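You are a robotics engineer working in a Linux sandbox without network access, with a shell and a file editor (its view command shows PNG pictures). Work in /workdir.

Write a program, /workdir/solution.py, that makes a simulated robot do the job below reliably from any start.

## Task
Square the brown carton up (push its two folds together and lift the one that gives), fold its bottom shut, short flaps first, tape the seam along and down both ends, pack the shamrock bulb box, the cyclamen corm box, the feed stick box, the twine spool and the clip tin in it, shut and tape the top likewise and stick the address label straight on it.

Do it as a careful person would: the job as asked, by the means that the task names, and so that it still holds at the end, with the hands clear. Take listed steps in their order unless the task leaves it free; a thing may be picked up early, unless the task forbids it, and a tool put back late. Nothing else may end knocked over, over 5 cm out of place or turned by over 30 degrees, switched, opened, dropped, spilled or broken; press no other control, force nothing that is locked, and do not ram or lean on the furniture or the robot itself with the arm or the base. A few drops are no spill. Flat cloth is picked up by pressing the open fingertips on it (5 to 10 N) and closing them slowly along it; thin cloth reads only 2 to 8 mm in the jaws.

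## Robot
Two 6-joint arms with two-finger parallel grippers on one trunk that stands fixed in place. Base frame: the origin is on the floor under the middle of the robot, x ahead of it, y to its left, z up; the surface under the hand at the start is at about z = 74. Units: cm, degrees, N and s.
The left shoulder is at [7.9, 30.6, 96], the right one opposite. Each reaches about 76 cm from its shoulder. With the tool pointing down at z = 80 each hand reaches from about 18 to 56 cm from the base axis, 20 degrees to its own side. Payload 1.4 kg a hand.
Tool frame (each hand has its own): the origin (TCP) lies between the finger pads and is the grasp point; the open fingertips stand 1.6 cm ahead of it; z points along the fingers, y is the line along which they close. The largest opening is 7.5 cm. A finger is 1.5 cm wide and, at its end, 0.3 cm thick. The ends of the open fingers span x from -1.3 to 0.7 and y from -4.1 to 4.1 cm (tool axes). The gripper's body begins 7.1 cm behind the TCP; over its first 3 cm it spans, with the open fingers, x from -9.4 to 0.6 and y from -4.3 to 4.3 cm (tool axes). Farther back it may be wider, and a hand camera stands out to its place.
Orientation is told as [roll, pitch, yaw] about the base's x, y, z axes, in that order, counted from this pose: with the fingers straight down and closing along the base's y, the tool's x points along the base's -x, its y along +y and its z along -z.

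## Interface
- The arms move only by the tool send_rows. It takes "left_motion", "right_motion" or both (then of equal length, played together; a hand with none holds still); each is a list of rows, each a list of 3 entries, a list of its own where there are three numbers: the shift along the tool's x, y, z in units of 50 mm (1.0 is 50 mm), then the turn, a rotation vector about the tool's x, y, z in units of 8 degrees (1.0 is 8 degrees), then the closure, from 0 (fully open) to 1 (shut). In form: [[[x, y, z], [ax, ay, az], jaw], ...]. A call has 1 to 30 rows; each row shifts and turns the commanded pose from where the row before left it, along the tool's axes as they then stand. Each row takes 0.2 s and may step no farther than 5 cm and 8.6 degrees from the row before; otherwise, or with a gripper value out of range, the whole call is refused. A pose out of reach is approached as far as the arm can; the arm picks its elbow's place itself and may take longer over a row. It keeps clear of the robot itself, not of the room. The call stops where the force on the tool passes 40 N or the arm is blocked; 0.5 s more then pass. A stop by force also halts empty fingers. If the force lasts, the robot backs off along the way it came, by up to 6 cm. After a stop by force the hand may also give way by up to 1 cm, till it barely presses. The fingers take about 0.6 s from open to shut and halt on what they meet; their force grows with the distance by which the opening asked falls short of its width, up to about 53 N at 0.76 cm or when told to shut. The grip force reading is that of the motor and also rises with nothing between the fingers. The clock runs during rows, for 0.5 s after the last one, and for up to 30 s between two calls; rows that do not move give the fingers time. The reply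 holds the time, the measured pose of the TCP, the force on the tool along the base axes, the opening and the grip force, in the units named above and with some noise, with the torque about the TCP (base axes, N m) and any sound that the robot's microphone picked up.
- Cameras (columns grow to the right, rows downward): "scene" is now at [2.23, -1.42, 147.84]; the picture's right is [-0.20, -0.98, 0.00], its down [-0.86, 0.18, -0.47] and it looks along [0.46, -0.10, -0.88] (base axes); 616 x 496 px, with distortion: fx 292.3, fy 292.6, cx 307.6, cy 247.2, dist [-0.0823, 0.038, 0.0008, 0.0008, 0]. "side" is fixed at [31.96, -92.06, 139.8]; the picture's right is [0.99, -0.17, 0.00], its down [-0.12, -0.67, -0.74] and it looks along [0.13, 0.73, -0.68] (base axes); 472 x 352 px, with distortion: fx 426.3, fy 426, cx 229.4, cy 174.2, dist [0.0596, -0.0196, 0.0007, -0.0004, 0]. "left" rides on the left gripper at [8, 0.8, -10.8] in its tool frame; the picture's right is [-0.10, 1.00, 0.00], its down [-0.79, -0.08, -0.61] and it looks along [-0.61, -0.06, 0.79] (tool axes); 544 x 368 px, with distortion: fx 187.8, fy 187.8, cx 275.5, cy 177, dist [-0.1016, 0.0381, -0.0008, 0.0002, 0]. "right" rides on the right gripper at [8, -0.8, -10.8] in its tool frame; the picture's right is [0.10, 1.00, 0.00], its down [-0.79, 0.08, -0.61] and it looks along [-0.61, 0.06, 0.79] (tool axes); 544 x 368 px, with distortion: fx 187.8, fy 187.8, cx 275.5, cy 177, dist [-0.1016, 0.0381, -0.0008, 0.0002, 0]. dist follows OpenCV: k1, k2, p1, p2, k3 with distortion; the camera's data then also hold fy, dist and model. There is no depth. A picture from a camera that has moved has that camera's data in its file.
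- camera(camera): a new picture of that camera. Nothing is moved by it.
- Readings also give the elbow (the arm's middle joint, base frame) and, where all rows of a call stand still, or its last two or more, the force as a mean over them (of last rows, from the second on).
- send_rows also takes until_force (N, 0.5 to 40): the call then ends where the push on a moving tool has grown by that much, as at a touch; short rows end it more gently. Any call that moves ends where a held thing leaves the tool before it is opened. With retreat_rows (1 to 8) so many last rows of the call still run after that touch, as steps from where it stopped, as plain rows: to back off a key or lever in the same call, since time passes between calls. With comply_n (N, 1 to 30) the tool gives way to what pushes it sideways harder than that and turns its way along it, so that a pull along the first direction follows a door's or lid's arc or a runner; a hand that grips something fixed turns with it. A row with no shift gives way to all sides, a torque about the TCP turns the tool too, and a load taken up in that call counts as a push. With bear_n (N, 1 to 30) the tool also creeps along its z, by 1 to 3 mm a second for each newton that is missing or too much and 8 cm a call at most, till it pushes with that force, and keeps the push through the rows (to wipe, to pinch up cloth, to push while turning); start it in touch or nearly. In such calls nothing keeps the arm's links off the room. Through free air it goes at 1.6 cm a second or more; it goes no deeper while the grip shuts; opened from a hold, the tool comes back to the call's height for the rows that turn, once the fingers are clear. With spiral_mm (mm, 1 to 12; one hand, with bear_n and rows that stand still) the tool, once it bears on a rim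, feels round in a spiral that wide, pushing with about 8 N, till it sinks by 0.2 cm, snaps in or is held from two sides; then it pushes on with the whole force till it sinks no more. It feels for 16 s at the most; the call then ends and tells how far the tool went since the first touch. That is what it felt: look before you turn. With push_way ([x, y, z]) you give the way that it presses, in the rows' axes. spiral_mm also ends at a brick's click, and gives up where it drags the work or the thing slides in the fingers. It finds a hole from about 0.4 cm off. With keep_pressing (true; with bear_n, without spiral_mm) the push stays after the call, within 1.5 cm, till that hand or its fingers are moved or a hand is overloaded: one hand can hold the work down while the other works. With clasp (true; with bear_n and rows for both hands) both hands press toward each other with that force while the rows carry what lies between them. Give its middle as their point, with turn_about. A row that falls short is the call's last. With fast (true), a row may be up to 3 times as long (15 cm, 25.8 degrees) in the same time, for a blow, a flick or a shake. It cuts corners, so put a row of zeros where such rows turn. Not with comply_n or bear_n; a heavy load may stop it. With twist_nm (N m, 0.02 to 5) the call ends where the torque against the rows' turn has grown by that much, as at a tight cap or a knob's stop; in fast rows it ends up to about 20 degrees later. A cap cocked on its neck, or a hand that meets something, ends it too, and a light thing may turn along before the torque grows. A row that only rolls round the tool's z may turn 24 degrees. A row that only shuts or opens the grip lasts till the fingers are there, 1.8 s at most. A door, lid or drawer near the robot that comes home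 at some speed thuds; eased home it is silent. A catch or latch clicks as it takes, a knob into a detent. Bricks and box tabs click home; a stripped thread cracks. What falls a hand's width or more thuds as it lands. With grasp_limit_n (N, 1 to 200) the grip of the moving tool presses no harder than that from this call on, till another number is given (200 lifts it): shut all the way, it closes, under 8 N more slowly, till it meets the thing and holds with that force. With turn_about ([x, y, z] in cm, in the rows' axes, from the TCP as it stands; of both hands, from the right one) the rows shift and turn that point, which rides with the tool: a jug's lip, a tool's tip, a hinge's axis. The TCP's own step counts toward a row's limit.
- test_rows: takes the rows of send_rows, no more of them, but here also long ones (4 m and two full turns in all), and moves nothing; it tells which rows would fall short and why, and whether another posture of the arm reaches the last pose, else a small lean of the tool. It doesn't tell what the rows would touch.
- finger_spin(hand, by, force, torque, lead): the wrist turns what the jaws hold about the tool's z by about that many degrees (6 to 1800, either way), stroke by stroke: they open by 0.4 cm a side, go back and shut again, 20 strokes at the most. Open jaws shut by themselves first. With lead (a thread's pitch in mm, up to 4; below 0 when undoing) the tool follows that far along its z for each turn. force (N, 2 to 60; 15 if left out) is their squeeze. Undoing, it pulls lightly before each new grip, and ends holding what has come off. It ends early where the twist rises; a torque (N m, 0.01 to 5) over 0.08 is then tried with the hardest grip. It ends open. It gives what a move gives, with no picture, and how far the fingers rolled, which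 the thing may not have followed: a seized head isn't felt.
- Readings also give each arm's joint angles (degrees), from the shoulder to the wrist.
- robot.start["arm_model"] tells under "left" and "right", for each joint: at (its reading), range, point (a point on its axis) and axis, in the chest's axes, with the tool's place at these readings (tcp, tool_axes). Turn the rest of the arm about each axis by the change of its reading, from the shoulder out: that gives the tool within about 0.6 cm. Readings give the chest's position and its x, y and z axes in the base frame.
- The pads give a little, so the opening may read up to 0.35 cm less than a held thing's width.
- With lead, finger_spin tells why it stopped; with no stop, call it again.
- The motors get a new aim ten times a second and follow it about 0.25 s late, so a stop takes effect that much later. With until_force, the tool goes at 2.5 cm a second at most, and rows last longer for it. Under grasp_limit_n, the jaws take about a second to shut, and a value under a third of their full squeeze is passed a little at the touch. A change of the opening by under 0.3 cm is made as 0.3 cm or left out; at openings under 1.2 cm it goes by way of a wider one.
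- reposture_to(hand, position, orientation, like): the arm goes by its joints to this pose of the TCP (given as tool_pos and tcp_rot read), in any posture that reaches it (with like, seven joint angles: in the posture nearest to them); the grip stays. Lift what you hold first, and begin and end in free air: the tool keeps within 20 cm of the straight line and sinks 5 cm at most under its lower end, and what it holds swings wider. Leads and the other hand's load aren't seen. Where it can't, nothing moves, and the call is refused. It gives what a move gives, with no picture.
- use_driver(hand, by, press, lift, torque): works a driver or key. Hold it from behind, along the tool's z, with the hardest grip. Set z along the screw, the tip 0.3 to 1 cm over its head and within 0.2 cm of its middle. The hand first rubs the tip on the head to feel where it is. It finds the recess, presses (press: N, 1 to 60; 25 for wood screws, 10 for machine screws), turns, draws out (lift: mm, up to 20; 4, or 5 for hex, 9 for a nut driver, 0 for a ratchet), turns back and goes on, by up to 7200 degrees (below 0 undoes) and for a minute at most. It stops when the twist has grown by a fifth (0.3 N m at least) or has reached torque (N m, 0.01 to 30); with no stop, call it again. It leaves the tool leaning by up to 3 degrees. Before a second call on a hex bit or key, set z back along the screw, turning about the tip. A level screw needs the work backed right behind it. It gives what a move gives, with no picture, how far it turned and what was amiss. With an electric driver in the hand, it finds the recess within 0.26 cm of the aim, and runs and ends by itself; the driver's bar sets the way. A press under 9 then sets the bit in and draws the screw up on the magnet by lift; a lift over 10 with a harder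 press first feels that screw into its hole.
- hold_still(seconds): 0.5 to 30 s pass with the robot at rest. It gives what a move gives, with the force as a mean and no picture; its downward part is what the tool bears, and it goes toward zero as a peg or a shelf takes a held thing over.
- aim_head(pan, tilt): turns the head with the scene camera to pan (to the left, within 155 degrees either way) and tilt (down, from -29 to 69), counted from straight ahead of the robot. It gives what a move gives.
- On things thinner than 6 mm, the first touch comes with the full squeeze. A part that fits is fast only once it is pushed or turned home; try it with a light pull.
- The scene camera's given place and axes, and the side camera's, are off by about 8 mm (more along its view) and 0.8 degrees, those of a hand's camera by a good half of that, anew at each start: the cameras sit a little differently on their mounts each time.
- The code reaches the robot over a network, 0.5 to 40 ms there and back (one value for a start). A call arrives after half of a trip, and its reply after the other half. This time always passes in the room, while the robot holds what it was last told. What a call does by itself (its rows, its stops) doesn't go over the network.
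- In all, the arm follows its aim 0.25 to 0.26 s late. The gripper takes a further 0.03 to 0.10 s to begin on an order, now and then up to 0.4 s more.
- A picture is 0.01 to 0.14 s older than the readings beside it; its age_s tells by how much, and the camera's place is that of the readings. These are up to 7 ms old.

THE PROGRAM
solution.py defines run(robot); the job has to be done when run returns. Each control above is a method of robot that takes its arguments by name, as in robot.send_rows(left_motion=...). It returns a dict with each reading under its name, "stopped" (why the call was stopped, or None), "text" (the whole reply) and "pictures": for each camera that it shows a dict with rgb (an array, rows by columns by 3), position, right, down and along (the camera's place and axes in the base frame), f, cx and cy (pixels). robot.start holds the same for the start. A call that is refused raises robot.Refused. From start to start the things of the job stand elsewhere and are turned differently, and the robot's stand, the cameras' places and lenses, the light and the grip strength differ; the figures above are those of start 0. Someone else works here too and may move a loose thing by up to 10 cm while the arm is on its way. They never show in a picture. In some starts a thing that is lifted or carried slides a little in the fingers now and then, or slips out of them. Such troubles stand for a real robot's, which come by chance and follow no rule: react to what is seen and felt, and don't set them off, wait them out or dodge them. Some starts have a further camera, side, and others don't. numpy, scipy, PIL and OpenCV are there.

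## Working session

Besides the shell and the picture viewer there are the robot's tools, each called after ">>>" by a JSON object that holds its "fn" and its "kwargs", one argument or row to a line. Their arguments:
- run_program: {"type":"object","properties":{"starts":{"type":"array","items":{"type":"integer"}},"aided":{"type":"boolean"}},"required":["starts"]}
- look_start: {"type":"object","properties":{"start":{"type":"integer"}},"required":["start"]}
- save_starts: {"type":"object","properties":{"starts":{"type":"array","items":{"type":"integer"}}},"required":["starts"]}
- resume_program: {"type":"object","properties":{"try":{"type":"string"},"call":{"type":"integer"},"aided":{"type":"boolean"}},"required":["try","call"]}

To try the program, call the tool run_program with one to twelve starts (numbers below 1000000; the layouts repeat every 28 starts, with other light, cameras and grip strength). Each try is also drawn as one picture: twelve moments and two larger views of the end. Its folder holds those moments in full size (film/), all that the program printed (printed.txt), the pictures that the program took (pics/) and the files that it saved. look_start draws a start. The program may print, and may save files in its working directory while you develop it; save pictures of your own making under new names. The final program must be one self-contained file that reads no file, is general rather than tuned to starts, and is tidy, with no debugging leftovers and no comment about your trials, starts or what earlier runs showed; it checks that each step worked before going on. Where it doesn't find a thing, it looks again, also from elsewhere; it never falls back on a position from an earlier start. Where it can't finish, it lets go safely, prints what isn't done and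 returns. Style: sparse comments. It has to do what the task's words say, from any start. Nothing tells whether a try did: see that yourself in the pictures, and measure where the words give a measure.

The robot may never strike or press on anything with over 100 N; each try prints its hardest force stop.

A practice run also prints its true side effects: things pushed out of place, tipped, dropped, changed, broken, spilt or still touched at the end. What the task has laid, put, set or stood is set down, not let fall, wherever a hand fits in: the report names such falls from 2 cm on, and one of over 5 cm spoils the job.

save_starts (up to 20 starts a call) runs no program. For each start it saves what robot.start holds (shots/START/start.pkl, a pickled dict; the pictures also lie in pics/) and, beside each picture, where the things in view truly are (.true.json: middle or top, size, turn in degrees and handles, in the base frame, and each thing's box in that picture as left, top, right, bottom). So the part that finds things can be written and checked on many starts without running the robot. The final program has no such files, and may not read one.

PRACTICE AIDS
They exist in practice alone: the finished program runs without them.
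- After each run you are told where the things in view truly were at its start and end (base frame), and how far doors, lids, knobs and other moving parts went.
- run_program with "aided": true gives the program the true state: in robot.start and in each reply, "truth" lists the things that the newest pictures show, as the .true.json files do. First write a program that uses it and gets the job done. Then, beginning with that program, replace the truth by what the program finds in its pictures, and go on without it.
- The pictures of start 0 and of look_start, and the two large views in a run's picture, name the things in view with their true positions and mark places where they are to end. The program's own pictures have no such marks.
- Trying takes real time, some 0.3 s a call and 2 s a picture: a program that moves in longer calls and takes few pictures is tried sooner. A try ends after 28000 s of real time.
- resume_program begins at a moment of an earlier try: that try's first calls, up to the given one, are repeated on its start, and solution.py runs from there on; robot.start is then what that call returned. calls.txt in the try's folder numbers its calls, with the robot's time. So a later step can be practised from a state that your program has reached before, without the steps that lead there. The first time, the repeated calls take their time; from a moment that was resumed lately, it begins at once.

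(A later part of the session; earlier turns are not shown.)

```bash
cd /workdir; cat src/j_tape.py src/k_pack.py src/l_label.py src/m_job.py; cat exp/job.py; cat tools/mk.sh
```

```text
ROLLER, ROLLER_RADIUS, GUN_WEIGHT = vec(14.15, -5.05, 0), 1.2, 4.2
GUN_POINTS = np.array([(3.9 + 5.25 * cos(a), 1 + 5.25 * sin(a), z) for z in (-2.9, 2.9) for a in range(0, 360, 30)]
                      + [p for z in (-2.9, 2.9) for p in ((15.3, -5, z), (14.15, -6.2, z), (13.2, -2.4, z), (-15.3, -1.65, z / 2))])
CARRY_GRIP = (vec(-6.4, -1.65, 0.1), rpy(0, -45, 0))
WORK_GRIP = (vec(-6.4, -1.65, -0.3), turn(Y, -15) @ rpy(0, 0, 180))


def gripping(gun, grip):
    return gun[0] + gun[1] @ grip[0], gun[1] @ grip[1]


def gun_at(roller, way, tilt):
    """The gun upright on its roller, rolling along a level way; a negative tilt leans the handle ahead."""
    axes = aim(cross(Z, way), way * sin(tilt) - Z * cos(tilt))
    return roller - axes @ ROLLER, axes


class Taper(Folder):
    def take_gun(self, grip):
        rig, room = self.rig, self.room
        for _ in range(4):
            before = self.gun
            p, R = gripping(lying_gun(before), grip)
            self.go("right", p + Z * 8 - R[:, 2] * 2, R, 0.25)
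            self.look_again("right", "tape gun", self.see_gun, before)
            p, R = gripping(lying_gun(self.gun), grip)
            if np.linalg.norm(rig.goal["right"][0] - p - Z * 8 + R[:, 2] * 2) > 2.5:
                continue
            self.must({"right": [(p + Z * 5 - R[:, 2], R), (p,)]}, step=1.5)
            self.must({"right": [(p, R, 1)]}, grasp_limit_n=FULL_GRIP)
            if 1.6 < rig.opening("right") < 3:
                break
            self.must({"right": [(p, R, 0.25), (p + Z * 8,)]}, step=2)
        else:
            raise Failed("the tape gun was not gripped")
        room.forget("gun")
        room.held["right"] = (GUN_POINTS - grip[0]) @ grip[1]
        rig.arms["right"].loads["gun"] = (-Z * GUN_WEIGHT, (vec(1, -0.5, 0) - grip[0]) @ grip[1])
        self.grip = grip
        self.must({"right": [(p + Z * 5,)]}, step=1)

    def lay_gun(self, place):
        rig, room = self.rig, self.room
        p, R = gripping(lying_gun(place), self.grip)
        self.go("right", p + Z * 4, R)
        self.must({"right": [(p,)]}, step=1)
        del rig.arms["right"].loads["gun"]
        self.must({"right": [(p,), ()]})
        self.must({"right": [(p, R, 0.25)]})
        self.grip, self.gun, room.held["right"] = None, place, np.zeros((0, 3))
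        room.boxes.update(gun_boxes(place))
        self.must({"right": [(p + Z * 8 - R[:, 2] * 2,)]}, step=2)
        self.see_gun(rig.look("right"), place, 4)

    def parking_place(self, zones):
        """A place beside the work where the right hand can take the gun both ways."""
        arm, table, options = self.rig.arms["right"], self.room.boxes["table"], []
        for x, y, yaw in product(range(39, 52, 2), range(-68, -40, 2), range(-130, -99, 6)):
            place = vec(*(vec(x, y, 0) - turn(Z, yaw) @ WORK_GRIP[0])[:2], yaw)
            middle, axes = gun = lying_gun(place)
            points = GUN_POINTS @ axes.T + middle
            clear = min(zone.distance(points).min() for zone in zones)
            inside = -max(table.distance(vec(*(middle + axes @ vec(*foot, 0))[:2], TABLE - 4)) for foot in ((3.9, 4), (3.9, -2), (8, 0)))
            if clear > 4 and inside > 1:
                poses = [gripping(gun, grip) for grip in (CARRY_GRIP, WORK_GRIP)]
                spare = min(arm.reach(p + Z * up, R) for p, R in poses for up in (0, 7))
                options.append((min(spare, 16) + min(clear, 14) + 2 * min(inside, 3), *place))
        if not options:
            raise Failed("no place was found to lay the tape gun")
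        return np.array(max(options)[1:])

    def gun_path(self, steps):
        """steps: the roller's place along the seam and above it, the gun's tilt, and the push along the seam and up."""
        ex, _, top = self.carton.frame()
        point = (ROLLER - self.grip[0]) @ self.grip[1]
        return [(*gripping(gun_at(top + ex * s + Z * z, -ex, tilt), self.grip), 1, (ex * along + Z * up, point)) for s, z, tilt, along, up in steps]

    def hold_aside(self, gun_path):
        """Pins the carton by its far flap, clear of the gun's way."""
        ex, ey, top = self.carton.frame()
        tip = top - ex * 8.5 + ey * 6.5
        choices = [R for a in (-30, -50) for R in spun(turn(Z, a) @ ex * sin(52) - Z * cos(52), -Z, (-55, 0, 55))]
        p, R = self.room.stroke("left", [tip], choices, [self.carton.panels()], stiff=(0.6, 0.6, 0.3), wanted=3, other=gun_path)[0]
        self.approach("left", (p, R, 1), Z * 4, 2)
        self.must({"left": [(p,), (p, R, 1, (-Z * 6, TIP)), (p, R, 1, (-Z * PIN, TIP))]}, step=0.8)

    def tape(self):
        """Rolls the gun up the right wall, along the seam and down the left wall, where it cuts."""
        rig = self.rig
        ex = self.carton.frame()[0]

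        def roll(steps, brace=None):
            paths = {"right": self.gun_path(steps)}
            if brace is not None:
                paths["left"] = [(None, None, None, (ex * brace - Z * PIN, TIP))]
            self.must(paths, step=0.6, spin=3)

        def let_go():
            self.must({"left": [(None, None, None, NO_PUSH), (rig.goal["left"][0] + Z * 4 - ex * 1.5,)]}, step=1)

        self.go("right", *self.gun_path([(17, -5, 12, 0, 0)])[0][:2], wanted=2)
        roll([(13.6, -5, 12, 0, 0)], 0)
        roll([(13.5, -5, 12, -6, 0), (13.5, -1.5, 12, -6, 2)], 5)
        roll([(13.5, 0, 12, -3, 2), (13.4, 2.5, 10, 0, 1), (10, 2.5, 6, 0, 0), (10, 1.3, 6, 0, 0)], 1)
        roll([(10, 1.3, 6, 0, -6), (2, 1.3, 0, -1, -6)], 1)
        let_go()
        over = [(-6, 1.3, -15, 0, -6), (-10.5, 1.3, -35, 0, -6), (-12.2, 1.3, -45, 0, -4), (-13.5, 1.6, -50, 0, 0),
                (-14.8, 0.5, -54, 0, 0), (-14.8, -1.8, -55, 0, 0), (-13.5, -1.8, -55, 0, 0)]
        down = [(-13.5, -1.8, -55, 6, 0), (-13.5, -6.2, -55, 6, -1)]
        self.hold_aside(self.gun_path(over[:2] + over[4:5] + down[1:]))
        roll(over)
        roll(down, -4)
        roll([(-13.5, -6.2, -42, 5, 0), (-14, -6.2, -28, 4, 0)], -3)
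        roll([(-14.2, -6.2, -28, 0, 0), (-18, -5, -28, 0, 0), (-19, 4, -28, 0, 0)], 0)
        let_go()


# Along the seam, across it, the end toward which the fingers lean, and their leans: three for boxes, two for round things.
SLOTS = [(6.5, -3.3, 1, (31, 35, 27)), (6.4, 2.3, 1, (31, 35, 27)), (-6.4, 2.3, -1, (31, 35, 27)), (-6.4, -3.4, -1, (34, 37)), (-0.7, -3.4, -1, (0, 5))]


def jaw_for(opening):
    return float(np.clip(1 - opening / 7.5, 0, 1))


def slots_for(item, free):
    return [slot for slot in (SLOTS[3:] if item.round else SLOTS[:3]) if slot in free]


class Packer(Taper):
    def fit(self, hand, item):
        """A function that tells how well the hand fits at the item: positive where it reaches and is clear."""
        arm = self.rig.arms[hand]
        gaps = self.room.checker(hand, min(7.5, item.size[1] + 2.2), ("table", "item " + item.name), self.carton.panels(), ())
        overhead = self.room.boxes["feeder label"].distance(item.rim()).min()

        def merit(yaw, lean, bank=0.0):
            p, R = item.grip(yaw, lean, bank)
            spare = min(arm.reach(p + Z * up, R) for up in (0, 5)) - 8
            return spare if spare < 0 else min(spare / 5, 2.5, gaps(arm.joints(p, R))[1].min() - 0.4, 3 * overhead - 1)
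        return merit

    def pick(self, hand, item, yaw, lean, bank=0.0):
        """Gives False where the item has gone elsewhere or stays behind."""
        rig, room, name = self.rig, self.room, item.name
        p, R = item.grip(yaw, lean, bank)
        skew = 0 if item.round else abs(wrap(yaw - item.yaw, 180))
        jaw = jaw_for(item.size[1] + 2.2 + skew / 10)
        self.go(hand, p + Z * 7, R, jaw, 2)
        self.look_again(hand, name, partial(self.see_item, name), item.middle)
        seen = self.items[name]
        turned = 0 if item.round else wrap(seen.yaw - item.yaw, 180)
        p, R = seen.grip(yaw + turned, lean, bank)
        if np.linalg.norm(rig.goal[hand][0] - p - Z * 7) > 2 or abs(turned) > 12:
            return False
        self.must({hand: [(p + Z * 4.5, R), (p,)]}, step=1.2)
        self.must({hand: [(p, R, 1)]}, grasp_limit_n=SOFT_GRIP)
        if not -0.8 < rig.opening(hand) - item.size[1] < 0.6 + skew / 12 + abs(bank) / 15:
            self.must({hand: [(p, R, jaw), (p + Z * 7,)]}, step=2)
            return False
        room.forget("item " + name)
        room.held[hand] = (seen.box().corners() - p) @ R
        self.must({hand: [(p + Z * 5,)]}, step=1.5)
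        return True

    def release(self, hand, item):
        self.must({hand: [(None, None, jaw_for(self.rig.opening(hand) + 1.2))]})
        self.room.held[hand] = np.zeros((0, 3))
        self.note(item)

    def best_packing(self, item, slots):
        """Merit, slot, and the right hand's yaw and lean at the item."""
        merit = self.fit("right", item)
        options = [(merit(yaw, lean) - 0.3 * rank, slot, yaw, lean) for slot in slots for rank, lean in enumerate(slot[3]) for yaw in item.yaws()]
        return max(options, key=lambda option: option[0])

    def stow(self, item, slot, lean):
        """Lowers the held item along the carton's middle, then shifts it to its place."""
        carton = self.carton
        ex, ey, _ = carton.frame()
        placed = item.at(carton.middle + ex * slot[0] + ey * slot[1], bearing(ex * slot[2]), TABLE + 2 * CARD)
        p, R = placed.grip(placed.yaw, lean)
        foot = R.T @ (placed.middle - p - Z * placed.size[2] / 2)
        p, R, _ = self.room.ease("right", p + R @ foot, R, foot, item.size[1] + 1, (2, 4, 6), wanted=1.0, skip=("table", "item"), extra=carton.panels(), other=())
        middle = p - ey * ((p - carton.middle) @ ey) * 0.8
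        middle += ex * (np.clip((p - carton.middle) @ ex, -5, 5) - (p - carton.middle) @ ex)
        tips = [middle + Z * up for up in (21.5, 17, 12, 7)]
        poses = self.room.stroke("right", tips, [R], [carton.panels()] * 4, point=np.zeros(3), opening=item.size[1], wanted=1.5, other=())
        self.go("right", *poses[0], wanted=2)
        self.must({"right": poses[1:] + [(p + Z * 4.5, R)]}, step=1.5)
        self.must({"right": [(p - Z * 0.3,), ()]}, step=0.7)
        self.release("right", placed)
        self.must({"right": [(p + Z * 4.5,)] + poses[::-1]}, step=2)

    def best_take(self, item):
        """Merit, hand, yaw, lean and bank."""
        best = (-np.inf,)
        twists = [(0, 0)] if item.round else list(product((0, 10, -10, 20, -20), (0, 12, -12)))
        for hand in HANDS:
            merit = self.fit(hand, item)
            for lean, (skew, bank), yaw in product((0, 15, 30, 40, 50), twists, item.yaws()):
                loss = abs(skew) / 16 + abs(bank) / 12 + lean / 100 + 0.3 * (hand == "right")
                if 2.5 - loss > best[0]:
                    best = max(best, (merit(yaw + skew, lean, bank) - loss, hand, yaw + skew, lean, bank))
        return best

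    def neighbours(self, item):
        return [box for key, box in self.room.boxes.items() if key not in ("table", "item " + item.name)] + self.carton.panels()

    def relay(self, item, zones, slots):
        """Sets the item outside the zones and, if it can be, where the right hand packs it from."""
        _, hand, yaw, lean, bank = self.best_take(item)
        others = self.neighbours(item)
        spots = [vec(x, y, TABLE + 2) for x in np.arange(self.table[0] + 4, 66, 2.5) for y in np.arange(self.table[1] - 4, -18, -2.5)]
        spots = [s for s in spots if min(box.distance(s) for box in others + zones) > 4.2]
        best = (-np.inf,)
        for rank, spot in enumerate(sorted(spots, key=lambda s: np.linalg.norm(s - shoulder("right")))):
            for to in range(-180, 180, 20):
                there = item.at(spot, to)
                rim = there.rim()
                gap = min(box.distance(rim).min() for box in others + zones)
                if gap < 2.1 or self.room.boxes["table"].distance(rim * (1, 1, 0) + Z * (TABLE - 4)).max() > -0.5:
                    continue
                merit = min(self.fit(hand, there)(to, lean, bank), 1.5, gap / 2.5) - rank / 60
                if merit + 1 > best[0] and merit > -1:
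                    merit += np.clip(self.best_packing(there, slots[:1])[0], 0, 1)
                    best = max(best, (merit, there), key=lambda option: option[0])
            if best[0] > 2.4 - rank / 60:
                break
        if len(best) < 2:
            raise Failed(f"no place was found to set the {item.name}")
        self.rest(HANDS[hand == "left"])
        if self.pick(hand, item, yaw, lean, bank):
            p, R = best[1].grip(best[1].yaw, lean, bank)
            self.go(hand, p + Z * 5, R, wanted=2)
            self.must({hand: [(p - Z * 0.3,), ()]}, step=0.8)
            self.release(hand, best[1])
            self.must({hand: [(p + Z * 7,)]}, step=2)
        self.rest("right")

    def drag(self, item):
        """Draws an item that cannot be gripped to a better place, under a fingertip. Gives False if there is no way."""
        others = self.neighbours(item)
        now = np.array([box.distance(item.rim()).min() for box in others])
        for far, way in product((5, 8, 12, 16), sorted(range(-180, 180, 20), key=lambda a: -abs(a))):
            there = item.at(item.middle + heading(way) * far, item.yaw)
            swept = np.vstack([item.rim() + heading(way) * s for s in np.arange(1, far + 0.5)])
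            if self.room.boxes["table"].distance(swept * (1, 1, 0) + Z * (TABLE - 4)).max() > -1.5:
                continue
            if any(box.distance(swept).min() < min(gap, 1.5) for box, gap in zip(others, now)) or self.best_take(there)[0] < 1:
                continue
            for hand in HANDS:
                tips = [at.middle + Z * item.size[2] / 2 - heading(way) * 0.5 for at in (item, there)]
                out = heading(bearing(item.middle - shoulder(hand)))
                choices = [R for lean in (20, 35, 55) for R in spun(out * sin(lean) - Z * cos(lean), -Z, (0, 90, -90))]
                start, end = self.room.stroke(hand, tips, choices, [self.carton.panels()] * 2, stiff=(0.6, 0.6, 0.3), wanted=1.5, skip=("item " + item.name,), other=())
                if self.room.cost < 3:
                    self.rest(HANDS[hand == "left"])
                    self.go(hand, start[0] + Z * 4, start[1], 1, 1.5)
                    push = (heading(way) * 2 - Z * 5, TIP)
                    self.must({hand: [start, (*start, 1, (-Z * 5, TIP)), (*start, 1, push), end, (*end, 1, NO_PUSH), (end[0] + Z * 4,)]}, step=0.7)
                    self.note(there)
                    self.rest(hand)
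                    self.seek(item.name, partial(self.see_item, item.name), there.middle, far + 3)
                    return True
        return False

    def shift_one(self, names, zones, free):
        """Moves the easiest of these items; where none can be had, one that lies next to them."""
        takes = sorted(((min(self.best_take(self.items[name])[0], 1) - self.items[name].middle[0] / 500, name) for name in names), reverse=True)
        merit, name = takes[0]
        if merit < 0.2:
            if any(self.drag(self.items[name]) for _, name in takes):
                return
            beside = [i for i in self.items.values() if i.name not in self.packed and np.linalg.norm(i.middle - self.items[name].middle) < 16]
            zones = zones + [Box(self.items[name].middle, np.eye(3), (16, 16, 16))]
            name = max(beside, key=lambda i: self.best_take(i)[0]).name
        item = self.items[name]
        self.relay(item, zones, slots_for(item, free))

    def clear(self, zones):
        for _ in range(12):
            blocking = [name for name, item in self.items.items() if min(zone.distance(item.rim()).min() for zone in zones) < 1.7]
            if not blocking:
                return
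            self.shift_one(blocking, zones, SLOTS)
        raise Failed("the work place could not be cleared")

    def pack(self):
        for _ in range(24):
            free = [slot for slot in SLOTS if slot not in self.packed.values()]
            waiting = [name for name in ITEMS if name not in self.packed]
            if not waiting:
                self.room.forget("item")
                return
            options = [(self.best_packing(item, slots_for(item, free)), item) for item in map(self.items.get, waiting)]
            (merit, slot, yaw, lean), item = max(options, key=lambda option: option[0][0])
            if merit < 0.3:
                self.shift_one(waiting, [], free)
                continue
            self.rest("left")
            if self.pick("right", item, yaw, lean):
                self.stow(item, slot, lean)
                self.packed[item.name] = slot
                self.see_carton(free=HANDS)
        raise Failed("not packed: " + ", ".join(waiting))


class Labeller(Packer):
    def take_label(self):
        """Pinches the label's free end and draws it off the feeder."""
        way = heading(self.feeder[2])
        tip = vec(*self.feeder[:2], TABLE + 7.5) - way * (LABEL[0] / 2 - 1.8)
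        choices = [aim(way * cos(13) - Z * sin(13), cross(Z, way))]
        tips = [tip - way * 5, tip, tip - way * 10 + Z * 1.5]
        poses = self.room.stroke("left", tips, choices, [self.carton.panels()] * 3, opening=3.4, stiff=(1.5, 1.5, 20), skip=("feeder",), other=())
        self.go("left", *poses[0], 0.55, 2)
        self.must({"left": [poses[1], ()]}, step=1)
        self.must({"left": [(None, None, 1)]}, grasp_limit_n=FULL_GRIP)
        self.must({"left": [poses[2]]}, step=0.6)
        self.must({"left": [(poses[2][0] + Z * 13,)]}, step=1)
        self.room.held["left"] = np.array([(x, y, z) for x in (-3.8, 3.8) for z in (2, 7, 11) for y in (-z / 3, z / 3)])
        del self.room.boxes["feeder label"]

    def stick_label(self):
        """Sets the label's far end on the near flap, rolls it down and wipes it."""
        room = self.room
        ex, ey, top = self.carton.frame()
        line = top - ey * 4.2
        R = aim(ex * cos(25) - Z * sin(25), ey)
        arc = [(-2, 9), (-2, 5.6)] + [(5.7 - 9.5 * cos(a), 9.5 * sin(a) + 0.2) for a in (28, 20, 12, 6, 2)]
        path = [(line + ex * s + Z * z - R @ TIP, R) for s, z in arc]
        self.go("left", *path[0])
        self.must({"left": path[1:]}, step=0.5)
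        room.held["left"] = np.zeros((0, 3))
        choices = [aim(-ex * sin(a) - Z * cos(a), Z * side) for a in (35, 20) for side in (1, -1)]
        poses = room.stroke("right", [line + ex * s for s in (3, 5.3, 0, -5.3)], choices, [self.carton.panels()] * 4, opening=3.5, stiff=(20, 0.5, 20), other=())
        right = pressed(poses, jaw_for(3.5), -Z * 7)
        self.approach("right", right[0], Z * 4 + ex * 2, 1.5)
        self.must({"right": [right[0][:3], right[0], ()]}, step=0.8)
        p = path[-1][0]
        self.must({"left": [(p, R, 0.9)]})
        self.must({"left": [(p - ex * 4,), (p - ex * 7 + Z * 3,)]}, step=0.5)
        R = aim(ex * cos(40) - Z * sin(40), ey)
        p = top - ex * 10 + ey * 4.5 - R @ TIP
        self.must({"left": [(p + Z * 3, R, 1), (p,), (p, R, 1, (-Z * 12, TIP))]}, step=1)
        self.must({"right": right[1:]}, step=0.4)
        self.must({"right": [right[-1][:3] + (NO_PUSH,), (right[-1][0] + Z * 5 + ex * 5,)], "left": [(p, R, 1, NO_PUSH), (p + Z * 4 - ex * 3,)]}, step=1)


FOLD_WAY, TAPE_WAY = -80, -56


def zone(spot, way, s, t, length, width):
    axes = turn(Z, way)
    return Box(vec(*spot[:2], TABLE) + axes @ vec(s, t, 0), axes, (length, width, 60))


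def work_zones(spot):
    return [zone(spot, FOLD_WAY, 0, 0, 24.7, 27.6), zone(spot, TAPE_WAY, 0, 0, 24.7, 18)]


class Job(Labeller):
    def prepare(self):
        self.survey()
        boxes = self.room.boxes
        points = np.vstack([edge_points(boxes[key].corners()[[0, 2, 6, 4]], True) for key in ("feeder", "feeder label")])

        def beside_feeder(x, first, zones):
            return next(vec(x, y) for y in np.arange(first, -90, -1) if min(z.distance(points).min() for z in zones((x, y))) > 4)

        self.spot = beside_feeder(max(43.5, self.table[0] + 11), -17, work_zones)
        self.pack_spot = beside_feeder(max(41, self.table[0] + 7), self.spot[1], lambda at: [zone(at, -90, -18, 0, 13, 8)])
        self.parking = self.parking_place(work_zones(self.spot) + work_zones(self.pack_spot) + [boxes["poster"]])

    def needed_room(self, flat):
        """Where the carton and the left hand come down to the items' height."""
        foot, way = flat.wall(0)[0], bearing(flat.axes[:, 0])
        return [zone(foot, way, -12, -3, 14, 11), zone(foot, way, 8.5, 0, 40, 26), zone(self.pack_spot, FOLD_WAY, -21, -2.7, 18, 5),
                *work_zones(self.spot), *work_zones(self.pack_spot)]

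    def open_up(self):
        for attempt in range(9):
            flat = self.opening_place()
            self.clear(self.needed_room(flat))
            if flat is not self.carton:
                self.slide(flat)
            elif self.square((0.5, 0.62, 0.38)[attempt % 3]):
                break
        else:
            raise Failed("the carton does not open")
        self.carry(self.spot, FOLD_WAY, -90, (-2.5, -1.5))

    def fold_bottom(self):
        self.fold_short(130)
        self.fold_near()

    def fetch_gun(self):
        self.carry(self.spot, TAPE_WAY, 0, (0, 0))
        self.rest("left")
        self.take_gun(CARRY_GRIP)
        self.home = self.gun
        self.lay_gun(self.parking)

    def tape_seam(self):
        self.hold_shut()
        self.take_gun(WORK_GRIP)
        self.tape()
        self.lay_gun(self.parking)
        self.see_carton(free=HANDS)

    def turn_over(self):
        for way, height in ((TAPE_WAY - 6, 0), (FOLD_WAY, 2.3)):
            upward = np.sign((self.carton.axes @ turn(X, 90))[2, 1])
            self.carry(self.pack_spot, way, 90, (2.7 * upward, height))

    def fold_top(self):
        self.fold_short(126)
        self.fold_near()
        self.carry((44, self.spot[1]), TAPE_WAY, 0, (0, 0.3), 0)

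    def return_gun(self):
        self.rest("left")
        self.take_gun(CARRY_GRIP)
        self.lay_gun(self.home)
        self.rest("right")

    def label(self):
        self.take_label()
        self.stick_label()
        self.rest(*HANDS)

    def steps(self):
        return [("finding the things", self.prepare), ("squaring the carton", self.open_up),
                ("folding the bottom", self.fold_bottom), ("fetching the tape gun", self.fetch_gun), ("taping the bottom", self.tape_seam),
                ("turning the carton over", self.turn_over), ("packing", self.pack), ("folding the top", self.fold_top),
                ("taping the top", self.tape_seam), ("putting the tape gun back", self.return_gun), ("sticking the label on", self.label)]

import sys as _sys
_KINDS={c.__name__:c for c in (Box,Carton,Item,Arm)}
def _plain(o):
    if type(o).__name__ in _KINDS: return {'__kind':type(o).__name__,**{k:_plain(v) for k,v in vars(o).items()}}
    if isinstance(o,dict): return {k:_plain(v) for k,v in o.items()}
    if type(o) in (list,tuple): return type(o)(_plain(v) for v in o)
    return o
def _live(o):
    if isinstance(o,dict) and '__kind' in o:
        x=object.__new__(_KINDS[o['__kind']]); x.__dict__.update({k:_live(v) for k,v in o.items() if k!='__kind'}); return x
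    if isinstance(o,dict): return {k:_live(v) for k,v in o.items()}
    if type(o) in (list,tuple): return type(o)(_live(v) for v in o)
    return o
def save_job(job,step):
    d=dict(step=step,job={k:v for k,v in vars(job).items() if k not in('rig','room')},rig={k:v for k,v in vars(job.rig).items() if k not in('robot','last')},room={k:v for k,v in vars(job.room).items() if k!='rig'})
    _pk.dump(_plain(d),open(f'state{Proxy.me.n}.pkl','wb'))
def load_job(job):
    import os,shutil,glob
    px=Proxy.me
    have=[int(os.path.basename(f)[5:-4]) for f in glob.glob(px.source+'/state*.pkl')]
    for k in have:
        if k<px.upto: shutil.copy(f'{px.source}/state{k}.pkl','.')
    have=[k for k in have if k<=px.upto]
    if not have: return 0
    n=max(have); d=_live(_pk.load(open(f'{px.source}/state{n}.pkl','rb')))
    for rec in px.old[1:n+1]:
        _pk.dump(rec,px.out)
        if rec[0]!='camera': job.rig.last=px.unpack(rec[2])
    px.n=n; px.newest=px.unpack(px.old[n][2])
    if n==px.upto: print("======== live from",n)
    vars(job).update({k:v for k,v in d["job"].items() if k!="cam"}); vars(job.rig).update(d['rig']); vars(job.room).update(d['room'])
    return d['step']
def _where():
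    f=_sys._getframe(2); names=[]
    while f and len(names)<3:
        n=f.f_code.co_name
        if n not in('follow','must','move','travel','<dictcomp>','<listcomp>','<genexpr>','run','roll','_w') and not n.startswith('_'): names.append(n)
        f=f.f_back
    return '<'.join(names[:2])
def _spy(cls,name,after):
    old=getattr(cls,name)
    def _w(self,*a,**k):
        r=old(self,*a,**k); after(self,r,*a,**k); return r
    setattr(cls,name,_w)
def _played(rig,r,tracks,options):
    t=f"#{Proxy.me.n} {rig.last['clock']:.0f}s {_where()}"
    for h in tracks:
        p,R=rig.pose(h)
        t+=f" | {h[0]} p{p.round(1)} e{(p-tracks[h][-1][0]).round(1)} a{np.linalg.norm(rotvec(R@tracks[h][-1][1].T)):.0f} F{rig.force(h).round(0)} o{rig.opening(h)}"
    print(t)
_spy(Rig,'play',_played)
_track=track; _fits=[]
def track(*a):
    r=_track(*a); _fits.append(f'{r[1]:.2f}/{r[2]:.2f}'); return r
def _carton(job,r,*a,**k):
    print(f"#{Proxy.me.n} SEE {_where()} carton {r.middle.round(1)} way {bearing(r.axes[:,0]):.1f} shear {r.shear:.0f} fits {' '.join(_fits)}"); _fits.clear()
    if any('carton' in t['name'] for t in Proxy.me.newest.get('truth',[])): true_carton(r)
_spy(Eyes,'see_carton',_carton)
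def _tt(name):
    t=T(name); return '' if not t else f" TRUE {t.get('centre',t.get('top'))} y{t.get('yaw')} t{t.get('tilt')}"
def _item(job,r,name,cam,*a):
    i=job.items.get(name); print(f"#{Proxy.me.n} SEE {name} by {cam.name}: "+(f"{i.middle.round(1)} y{i.yaw:.0f}" if r else 'NOT FOUND')+_tt(name))
_spy(Eyes,'see_item',_item)
_spy(Eyes,'see_gun',lambda job,r,cam,*a: print(f"#{Proxy.me.n} SEE gun by {cam.name}: {job.gun.round(1) if r else 'NOT FOUND'}"+_tt('tape gun')))
_spy(Eyes,'see_feeder',lambda job,r,cam,*a: print(f"#{Proxy.me.n} SEE feeder by {cam.name}: {job.feeder.round(1) if r else 'NOT FOUND'}"+_tt('address label')))
_get=Proxy.__getattr__
def _loud(self,name):
    call=_get(self,name)
    def _c(**k):
        r=call(**k)
        if name!='camera':
            e=extra(r)
            if e or r.get('stopped'): print(f"     >> #{self.n}",r.get('stopped') or '',e[:300])
        return r
    return _c
Proxy.__getattr__=_loud
UPTO=99
def run(robot):
    job=Job(robot); first=load_job(job) if robot.source else 0
    for i,(name,step) in enumerate(job.steps()):
        if i<first: continue
        save_job(job,i)
        if i>=UPTO: break
        print(f"=== STEP {i} {name} at call {Proxy.me.n} clock {job.rig.last['clock']:.0f} cpu {_time.process_time():.0f}")
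        step()
    print(f"=== DONE at call {Proxy.me.n} clock {job.rig.last['clock']:.0f}")
#!/bin/bash
# usage: mk.sh experiment.py [run_dir call]  -> solution.py = src/* + dbg + experiment (+ replay)
cd /workdir
cat src/*.py tools/devcal.py tools/dbg.py $1 > solution.py
SRC=None; N=0
if [ -n "$2" ]; then SRC="'$(ls -d /workdir/runs/$2*)'"; N=$3; fi
cat >> solution.py <<X

_run = run
def run(robot):
    try: _run(Proxy(robot, $SRC, $N))
    except Exception: print(_tb.format_exc())
X
python3 -m py_compile solution.py
```

```bash
cd /workdir; cat tools/dbg.py; cat tools/dry2.py; cat tools/at.py; cat tools/lg.sh; cat tools/dryall.sh; ls tools exp | head -150 | tr '\n' ' '
```

```text
# ---- debugging helpers (development only)
import time as _time
np.set_printoptions(precision=2, suppress=True, linewidth=200)
_SKIP = ("_tool_pos","_tcp_rot","_ft_force","_torque","_opening","_gripper_force","_joint angles","_elbow","chest ","head pan","clock","joints allow","mean force","stops so far")
def extra(r):
    return " | ".join(l for l in r["text"].split("\n") if not any(s in l for s in _SKIP))
def show(rig, tag, hands=HANDS):
    r = rig.last
    for h in hands:
        p, R = rig.pose(h)
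        print(f"#{Proxy.me.n} {tag} {h[0]} p{p.round(1)} e{(p-rig.goal[h][0]).round(1)} rpy{to_rpy(R).round(0)} er{rotvec(R@rig.goal[h][1].T).round(1)} F{rig.force(h).round(1)} m{margin(h,*rig.reading(h)):.0f} o{rig.opening(h)}")
    e = extra(r)
    if e or r["stopped"]: print("     >>", r["stopped"], e[:400])
def truth(rig, key="carton", full=False):
    out=[]
    for t in Proxy.me.newest.get("truth", []):
        if key in t["name"]:
            n=t["name"].replace("brown carton","C")
            if full: print("   ", t)
            elif "now" in t: out.append(f"{n.replace(' bottom flap','-B').replace(' top flap','-T')}={t['now']:.0f}")
            else: out.append(f"{n}@{t.get('centre',t.get('top'))} y{t.get('yaw')} t{t.get('tilt')}")
    if out: print("     T:", "; ".join(out))
import builtins as _b
_log = open("log.txt", "w")
def print(*a, **k):
    _b.print(*a, **k, file=_log); _log.flush()
import pickle as _pk, traceback as _tb
class Proxy:
    """Records replies; on a resume, hands the recorded ones back first."""
    def __init__(self, robot, source=None, upto=0):
        self.robot, self.n, self.old, self.upto = robot, 0, [], upto
        self.out = open("rec.pkl", "wb"); self.source=source
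        if source:
            with open(source + "/rec.pkl", "rb") as f:
                for _ in range(upto + 1): self.old.append(_pk.load(f))
            self.Refused = robot.Refused if robot else Exception
            self.start = self.unpack(self.old[0][2]); _pk.dump(self.old[0], self.out)
        else:
            self.Refused = robot.Refused
            self.start = robot.start; _pk.dump(("start", {}, self.pack(robot.start)), self.out)
        Proxy.me = self; self.newest = self.start
    def pack(self, r):
        r = dict(r); r["pictures"] = {k: dict(v, rgb=cv2.imencode(".png", np.ascontiguousarray(v["rgb"]))[1]) for k, v in r.get("pictures", {}).items()}
        return r
    def unpack(self, r):
        r = dict(r); r["pictures"] = {k: dict(v, rgb=cv2.imdecode(v["rgb"], 1)) for k, v in r["pictures"].items()}
        return r
    def __getattr__(self, name):
        def call(**k):
            if self.n < self.upto:
                self.n += 1
                rec = self.old[self.n]
                if rec[0] != name: raise RuntimeError(f"replay differs at {self.n}: {rec[0]} vs {name}")
                for key in k:
                    if key.endswith("motion"):
                        a, b = ([r[0] + r[1] + [r[2]] for r in d.get(key, [])] for d in (k, rec[1]))
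                        if np.shape(a) != np.shape(b) or np.abs(np.sum(a, 0) - np.sum(b, 0)).max() > 0.03: print("!! replay rows differ at", self.n)
                _pk.dump(rec, self.out)
                if self.n == self.upto: print("======== live from", self.n)
                self.newest = self.unpack(rec[2]); return self.newest
            if self.robot is None: raise SystemExit("end of record")
            r = getattr(self.robot, name)(**k)
            self.n += 1
            _pk.dump((name, k, self.pack(r)), self.out); self.out.flush()
            self.newest = r
            return r
        return call

def devcal(rig,start):
    for h in HANDS: rig.arms[h].errors=np.array(DEVCAL[f"{start}{h}"]); rig.sync(h)
def T(name):
    for t in Proxy.me.newest.get("truth", []):
        if t["name"]==name: return t

CAM_AT=vec(8,0,-10.8); CAM_WAY=unit(vec(-.2,0,.98))
def observe(room,hand,eye,target):
    best=None
    for a in range(0,360,10):
        d=unit(target-eye); C=aim(d,turn(d,a)@np.cross(d,Z+vec(.01,0,0))); R=C@aim(CAM_WAY,X).T; p=eye-R@CAM_AT
        m=min(room.rig.arms[hand].reach(p,R),25,room.gap(hand,p,R)*4)
        if best is None or m>best[0]: best=(m,p,R)
    print('observe',best[0]); room.travel(hand,*best[1:])
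def room4(rig):
    room=Room(rig)
    room.boxes['table']=Box((65,-15,70),np.eye(3),(70,120,8))
    room.boxes['feeder']=Box((61,14,77.8),np.eye(3),(15,12,7.6))
    room.boxes['poster']=Box((80,-20,90),np.eye(3),(16,50,34))
    room.boxes['items']=Box((53,27,76),np.eye(3),(38,32,4))
    return room
def report(room,hand,poses,tag=''):
    print(tag,hand,f'cost {room.cost:.1f} margins',[round(room.rig.arms[hand].reach(p,R)) for p,R in poses],'z',poses[0][1][:,2],poses[-1][1][:,2],'x',poses[0][1][:,0],poses[-1][1][:,0])
def poses_of(poses,jaw=None,pushes=None,point=vec(0,0,1.6)):
    return [(p,R,jaw,None if pushes is None else (pushes[i],point)) for i,(p,R) in enumerate(poses)]
def true_carton(guess):
    obs=[];a=guess.shear;fl=guess.flaps.copy();W=('front','right','back','left')
    for t in Proxy.me.newest.get("truth", []):
        w=t['name'].split()
        if t['name']=='brown carton': obs.append((None,0,t['centre']))
        elif 'carton' in w and w[-1]=='wall':
            obs.append((None,W.index(w[2]),t['centre'])); a=180-t['now'] if w[2]=='back' else t['now']
        elif 'carton' in w and w[-1]=='flap':
            e=int(w[3]=='top'); fl[e,W.index(w[2])]=t['now']; obs.append((e,W.index(w[2]),t['pivot']))
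    def make(x): return Carton(guess.middle+x[:3],from_rotvec(x[3:6])@guess.axes,a,fl)
    def f(x):
        c=make(x); return np.r_[np.concatenate([(c.wall(i)[0] if e is None else c.flap(e,i)[0])-p for e,i,p in obs]),x*.002]
    r=least_squares(f,np.zeros(6)); c=make(r.x)
    print(f"     carton {c.middle.round(1)} moved{r.x[:3].round(1)} turned{r.x[3:].round(0)} shear {a:.0f} flaps {fl.round().astype(int).tolist()} ({len(obs)} parts, res {np.abs(r.fun).max():.1f})")
    return c

TABLES={0:(30,-95),4:(30,-75),12:(35,-90)}
def room_true(rig,start):
    room=Room(rig); x,y=TABLES[start]; tr={t['name']:t for t in rig.robot.start['truth']}
    room.boxes['table']=Box((x+35,y+60,70),np.eye(3),(70,120,8))
    room.boxes['poster']=Box((x+50,y+55,90),np.eye(3),(16,60,34))
    for k,t in tr.items():
        if k.endswith(('box','spool','tin')): room.boxes['item '+k]=Box(t['centre'],turn(Z,t['yaw']),t['size'])
    t=tr['address label']; A=turn(Z,t['yaw']); room.boxes['feeder']=Box(vec(*t['centre'][:2],77.8)+A[:,1]*2,A,(12,15,7.6))
    return room

def checkpoint(rig,room,**more):
    _pk.dump(dict(n=Proxy.me.n,goal=rig.goal,cmd=rig.cmd,errors={h:rig.arms[h].errors for h in HANDS},loads={h:rig.arms[h].loads for h in HANDS},head=rig.head_error,held=room.held,
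        boxes={k:(b.middle,b.axes,b.half*2) for k,b in room.boxes.items()},more={k:(vars(v) if isinstance(v,Carton) else v) for k,v in more.items()}),open(f'state{Proxy.me.n}.pkl','wb'))
    print('checkpoint',Proxy.me.n)
def restore(robot):
    """Skips the recorded calls and takes the state saved at that call."""
    px=Proxy.me; d=_pk.load(open(f'{px.source}/state{px.upto}.pkl','rb')); rig=Rig(robot)
    for rec in px.old[1:]:
        _pk.dump(rec,px.out)
        if rec[0]!='camera': rig.last=px.unpack(rec[2])
    px.n=px.upto; px.newest=px.unpack(px.old[-1][2]); print("======== live from",px.n)
    rig.goal,rig.cmd,rig.head_error=d['goal'],d['cmd'],d['head']; room=Room(rig); room.held=d['held']
    for h in HANDS: rig.arms[h].errors,rig.arms[h].loads=d['errors'][h],d['loads'][h]
    room.boxes={k:Box(*v) for k,v in d['boxes'].items()}
    return rig,room,{k:(Carton(**v) if isinstance(v,dict) and 'shear' in v else v) for k,v in d['more'].items()}

def observe_any(room,hand,eyes,target,extra=()):
    best=None
    for eye in eyes:
      for tilt in (vec(-.2,0,.98),vec(.1,0,1),vec(-.2,.4,.9),vec(-.2,-.4,.9)):
        for a in range(0,360,20):
            d=unit(target-eye); C=aim(d,turn(d,a)@np.cross(d,Z+vec(.01,0,0))); R=C@aim(tilt,X).T; p=eye-R@CAM_AT
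            m=min(room.rig.arms[hand].reach(p,R),20)
            if m>6: m=min(m,room.gap(hand,p,R,0,extra=extra)*4)
            if best is None or m>best[0]+.5: best=(m,p,R,eye)
    print('observe',best[0],best[3]); room.travel(hand,*best[1:3],jaw=1,extra=extra)
"""Kinematic dry run of the whole job with ideal perception: dry2.py layouts [-v] [upto step]"""
import sys,time,traceback
exec(open('/workdir/tools/vis.py').read())
TB=pickle.load(open('/workdir/tools/tables.pkl','rb'))
GUNS={1:(53.9,-45,-4),2:(61,-69,-14),9:(50,-55,7),13:(50,-69,10),20:(47,-73,29),23:(49,-53,29),4:(50,-49,10),5:(50,-49,10),14:(50,-49,10)}
import os
if os.path.exists('/workdir/tools/guns.txt'): GUNS.update({int(l.split()[0]):tuple(map(float,l.split()[1:4])) for l in open('/workdir/tools/guns.txt')})
V='-v' in sys.argv
class Fake:
    def __init__(s,start): s.start=dict(start); s.at={}; s.rows=0; s.calls=0
    def send_rows(s,**k):
        r=dict(J.rig.last); r.update(stopped=None,text=''); s.calls+=1
        for h in HANDS:
            if h+'_motion' in k:
                p,R=s.at.get(h) or J.rig.cmd[h]; p=p.copy()
                for d,w,j in k[h+'_motion']:
                    p=p+R@np.array(d)*5; R=R@from_rotvec(np.array(w)*8)
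                s.at[h]=(p,R); r[h+'_tool_pos']=p; r[h+'_tcp_rot']=to_rpy(R); r[h+'_opening']=max(7.5*(1-j),J.width if j==1 else 0); n=len(k[h+'_motion'])
        s.rows+=n; return r
    def hold_still(s,seconds): return J.rig.last
    def aim_head(s,pan,tilt): return J.rig.last
def where():
    return '/'.join([f.name for f in traceback.extract_stack() if f.filename=='<string>' and f.name not in ('must','follow','travel','stroke','approach','roll','<genexpr>','<listcomp>','play')][-2:])
def flag(kind,v):
    k=(STEP,where(),kind); FL[k]=max(FL.get(k,0),v)
class Dry(Job):
    width=0
    def survey(s):
        L=layout(N); tb=TB[N][0].copy(); tb[1]={12:30,27:35}.get(N,tb[1]); s.table=tb=np.round(tb/5)*5; fl=true_flat(N); s.carton=lying_carton(fl,heading(fl[2]),2)
        po=poster_box(TB[N][1] if N in (1,2,9,13,20,23) else vec(tb[0]+43,tb[1]-60,0))
        s.room.boxes={"table":table_box(*tb,8),"poster":Box(po.middle+po.axes[:,0],po.axes,po.half*2+(3,2,2))}
        t=L['address label']; s.feeder=vec(*t['centre'][:2],t['yaw']+90); s.room.boxes.update(feeder_boxes(s.feeder,7.5))
        g=vec(*fl[:2],0)+heading(fl[2])*43+heading(fl[2]+90)*5
        s.gun=vec(*GUNS.get(N,(min(g[0],60),g[1],np.clip(fl[2]+100,-15,29)))); s.room.boxes.update(gun_boxes(s.gun))
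        for k in ITEMS: s.note(Item(k,L[k]['centre'],L[k]['yaw'],ITEMS[k][1]))
        s.rest(*HANDS,poses=ASIDE)
    def seek(s,name,*a): s.width=ITEMS[name][1][1] if name in ITEMS else 2.3
    def see_gun(s,*a): return True
    def see_carton(s,*g,**k): s.carton=g[0] if g else s.carton; return s.carton
    def relay(s,item,*a):
        Job.relay(s,item,*a); NOTE.append(f"{item.name[:2]}>{s.items[item.name].middle[0]:.0f},{s.items[item.name].middle[1]:.0f}")
exec(open('/workdir/tools/dry_more.py').read())
Rig.look=lambda s,n:None
_stroke=Room.stroke
def stroke(s,hand,*a,**k):
    r=_stroke(s,hand,*a,**k)
    if s.cost>CT and 'opening_place' not in where() and 'drag' not in where(): flag('cost'+hand[0],s.cost)
    return r
Room.stroke=stroke; CT=12
_play=Rig.play
def play(s,tracks,options):
    for h,t in tracks.items():
        for p,R,j,push in t[::2]+t[-1:]:
            c=s.arms[h].command(p,R,push); r=reachable(h,*c,push[1]); e=np.linalg.norm(rotvec(c[1].T@r[1]))+5*np.linalg.norm(c[0]+c[1]@push[1]-r[0]-r[1]@push[1])
            if e>4: flag('reach'+h[0],e)
            pts=np.vstack([*hand_points(round(max(7.5*(1-j),0),1)),J.room.held[h]])@R.T+p
            for k,b in J.room.boxes.items():
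                d=b.distance(pts).min()
                if d<0.1 and k!='table' and not (k.startswith('gun') and 'gun' in where()) and not (k.startswith('feeder l') and 'label' in where()) and not (k.startswith('item') and (where().endswith('drag') or np.linalg.norm((b.middle-p)[:2])<2.5 or where().endswith(('stow','stow/release')))): flag('hit'+h[0]+' '+k.replace('item ','')[:8],0.3-d)
    return _play(s,tracks,options)
Rig.play=play
upto=int(sys.argv[2]) if len(sys.argv)>2 and sys.argv[2].isdigit() else 99
for N in eval(sys.argv[1]):
    fake=Fake(pickle.load(open(f'/workdir/shots/{N}/start.pkl','rb'))); J=Dry(fake); FL={}; NOTE=[]; t0=time.time(); err=''
    try:
        for STEP,(name,f) in enumerate(J.steps()[:upto]): f(); NOTE+=['|'] if STEP==1 else []
    except Exception as e: err=f'FAIL {STEP} {e} '+'/'.join(f.name for f in traceback.extract_tb(e.__traceback__)[1:]) if isinstance(e,Failed) else traceback.format_exc()
    print(f"{N}: y{J.spot[1]:.0f},{J.pack_spot[1]:.0f} {' '.join(NOTE)} {time.time()-t0:.0f}s",err)
    if FL: print('    ','; '.join(f"{k[0]}:{k[1].split('/')[-1]} {k[2]} {v:.{1 if v<5 else 0}f}" for k,v in FL.items()),flush=True)
# usage: from at import at ; G,job=at('069',140)  -> replays offline up to that call, gives globals and the job (job.cam = last camera)
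import os,sys,subprocess,glob,warnings; warnings.simplefilter('ignore')
def at(run,call):
    os.makedirs('/tmp/o',exist_ok=True)
    src=''.join(open(f).read() for f in sorted(glob.glob('/workdir/src/*.py'))+['/workdir/tools/devcal.py','/workdir/tools/dbg.py','/workdir/exp/job.py'])
    cwd=os.getcwd(); os.chdir('/tmp/o'); G={'__name__':'sol'}; exec(compile(src,'sol','exec'),G)
    keep={}; J=G['Job']; init=J.__init__
    def _i(s,r): keep['job']=s; init(s,r)
    J.__init__=_i
    look=G['Rig'].look
    def _l(s,n):
        c=look(s,n); keep['job'].__dict__['cam']=c
        if G['Proxy'].me.n>=call: raise SystemExit
        return c
    G['Rig'].look=_l; G['save_job']=lambda *a:None
    try: G['run'](G['Proxy'](None,glob.glob(f'/workdir/runs/{run}*')[0],call))
    except SystemExit: pass
    os.chdir(cwd); return G,keep['job']
#!/bin/bash
# lg.sh [run suffix] : compact log of the last run (live part)
cd /workdir; d=$(ls -d runs/*${1} | tail -1); echo $d
awk '/======== live/{n=NR} {a[NR]=$0} END{for(i=n+1;i<=NR;i++)print a[i]}' $d/log.txt | sed -E 's/\[ +/[/g; s/ +/ /g; s/\.( |\])/\1/g; s/-0( |\])/0\1/g; s/, /,/g; s/ \([0-9]+ parts,res [0-9.]+\)//' | grep -v "^ *[~^]* *$" | cut -c1-${W:-200}
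#!/bin/bash
cd /workdir; export OMP_NUM_THREADS=1 OPENBLAS_NUM_THREADS=1
L=${2:-"[n for n in range(28) if n not in (5,14)]"}
python3 tools/dry2.py "$L[::2]" $1 > /tmp/d0.txt 2>&1 & python3 tools/dry2.py "$L[1::2]" $1 > /tmp/d1.txt 2>&1; wait; cat /tmp/d0.txt /tmp/d1.txt
exp: e1.py e10.py e11.py e12.py e13.py e14.py e15.py e16.py e17.py e18.py e19.py e2.py e20.py e21.py e22.py e23.py e24.py e25.py e26.py e27.py e28.py e29.py e3.py e30.py e31.py e32.py e33.py e4.py e5.py e6.py e7.py e8.py e9.py e9b.py job.py pre1.py x1.py x2.py  tools: at.py cal.py dbg.py devcal.py drawlay.py dry.py dry2.py dry_more.py dryall.sh grip.py gunsearch.py heard.py last.sh layouts.py lg.sh ls_starts.py mk.sh mont.py off.py offline.sh reach.py sc.sh tables.pkl tables.py vis.py zoom.py 
```

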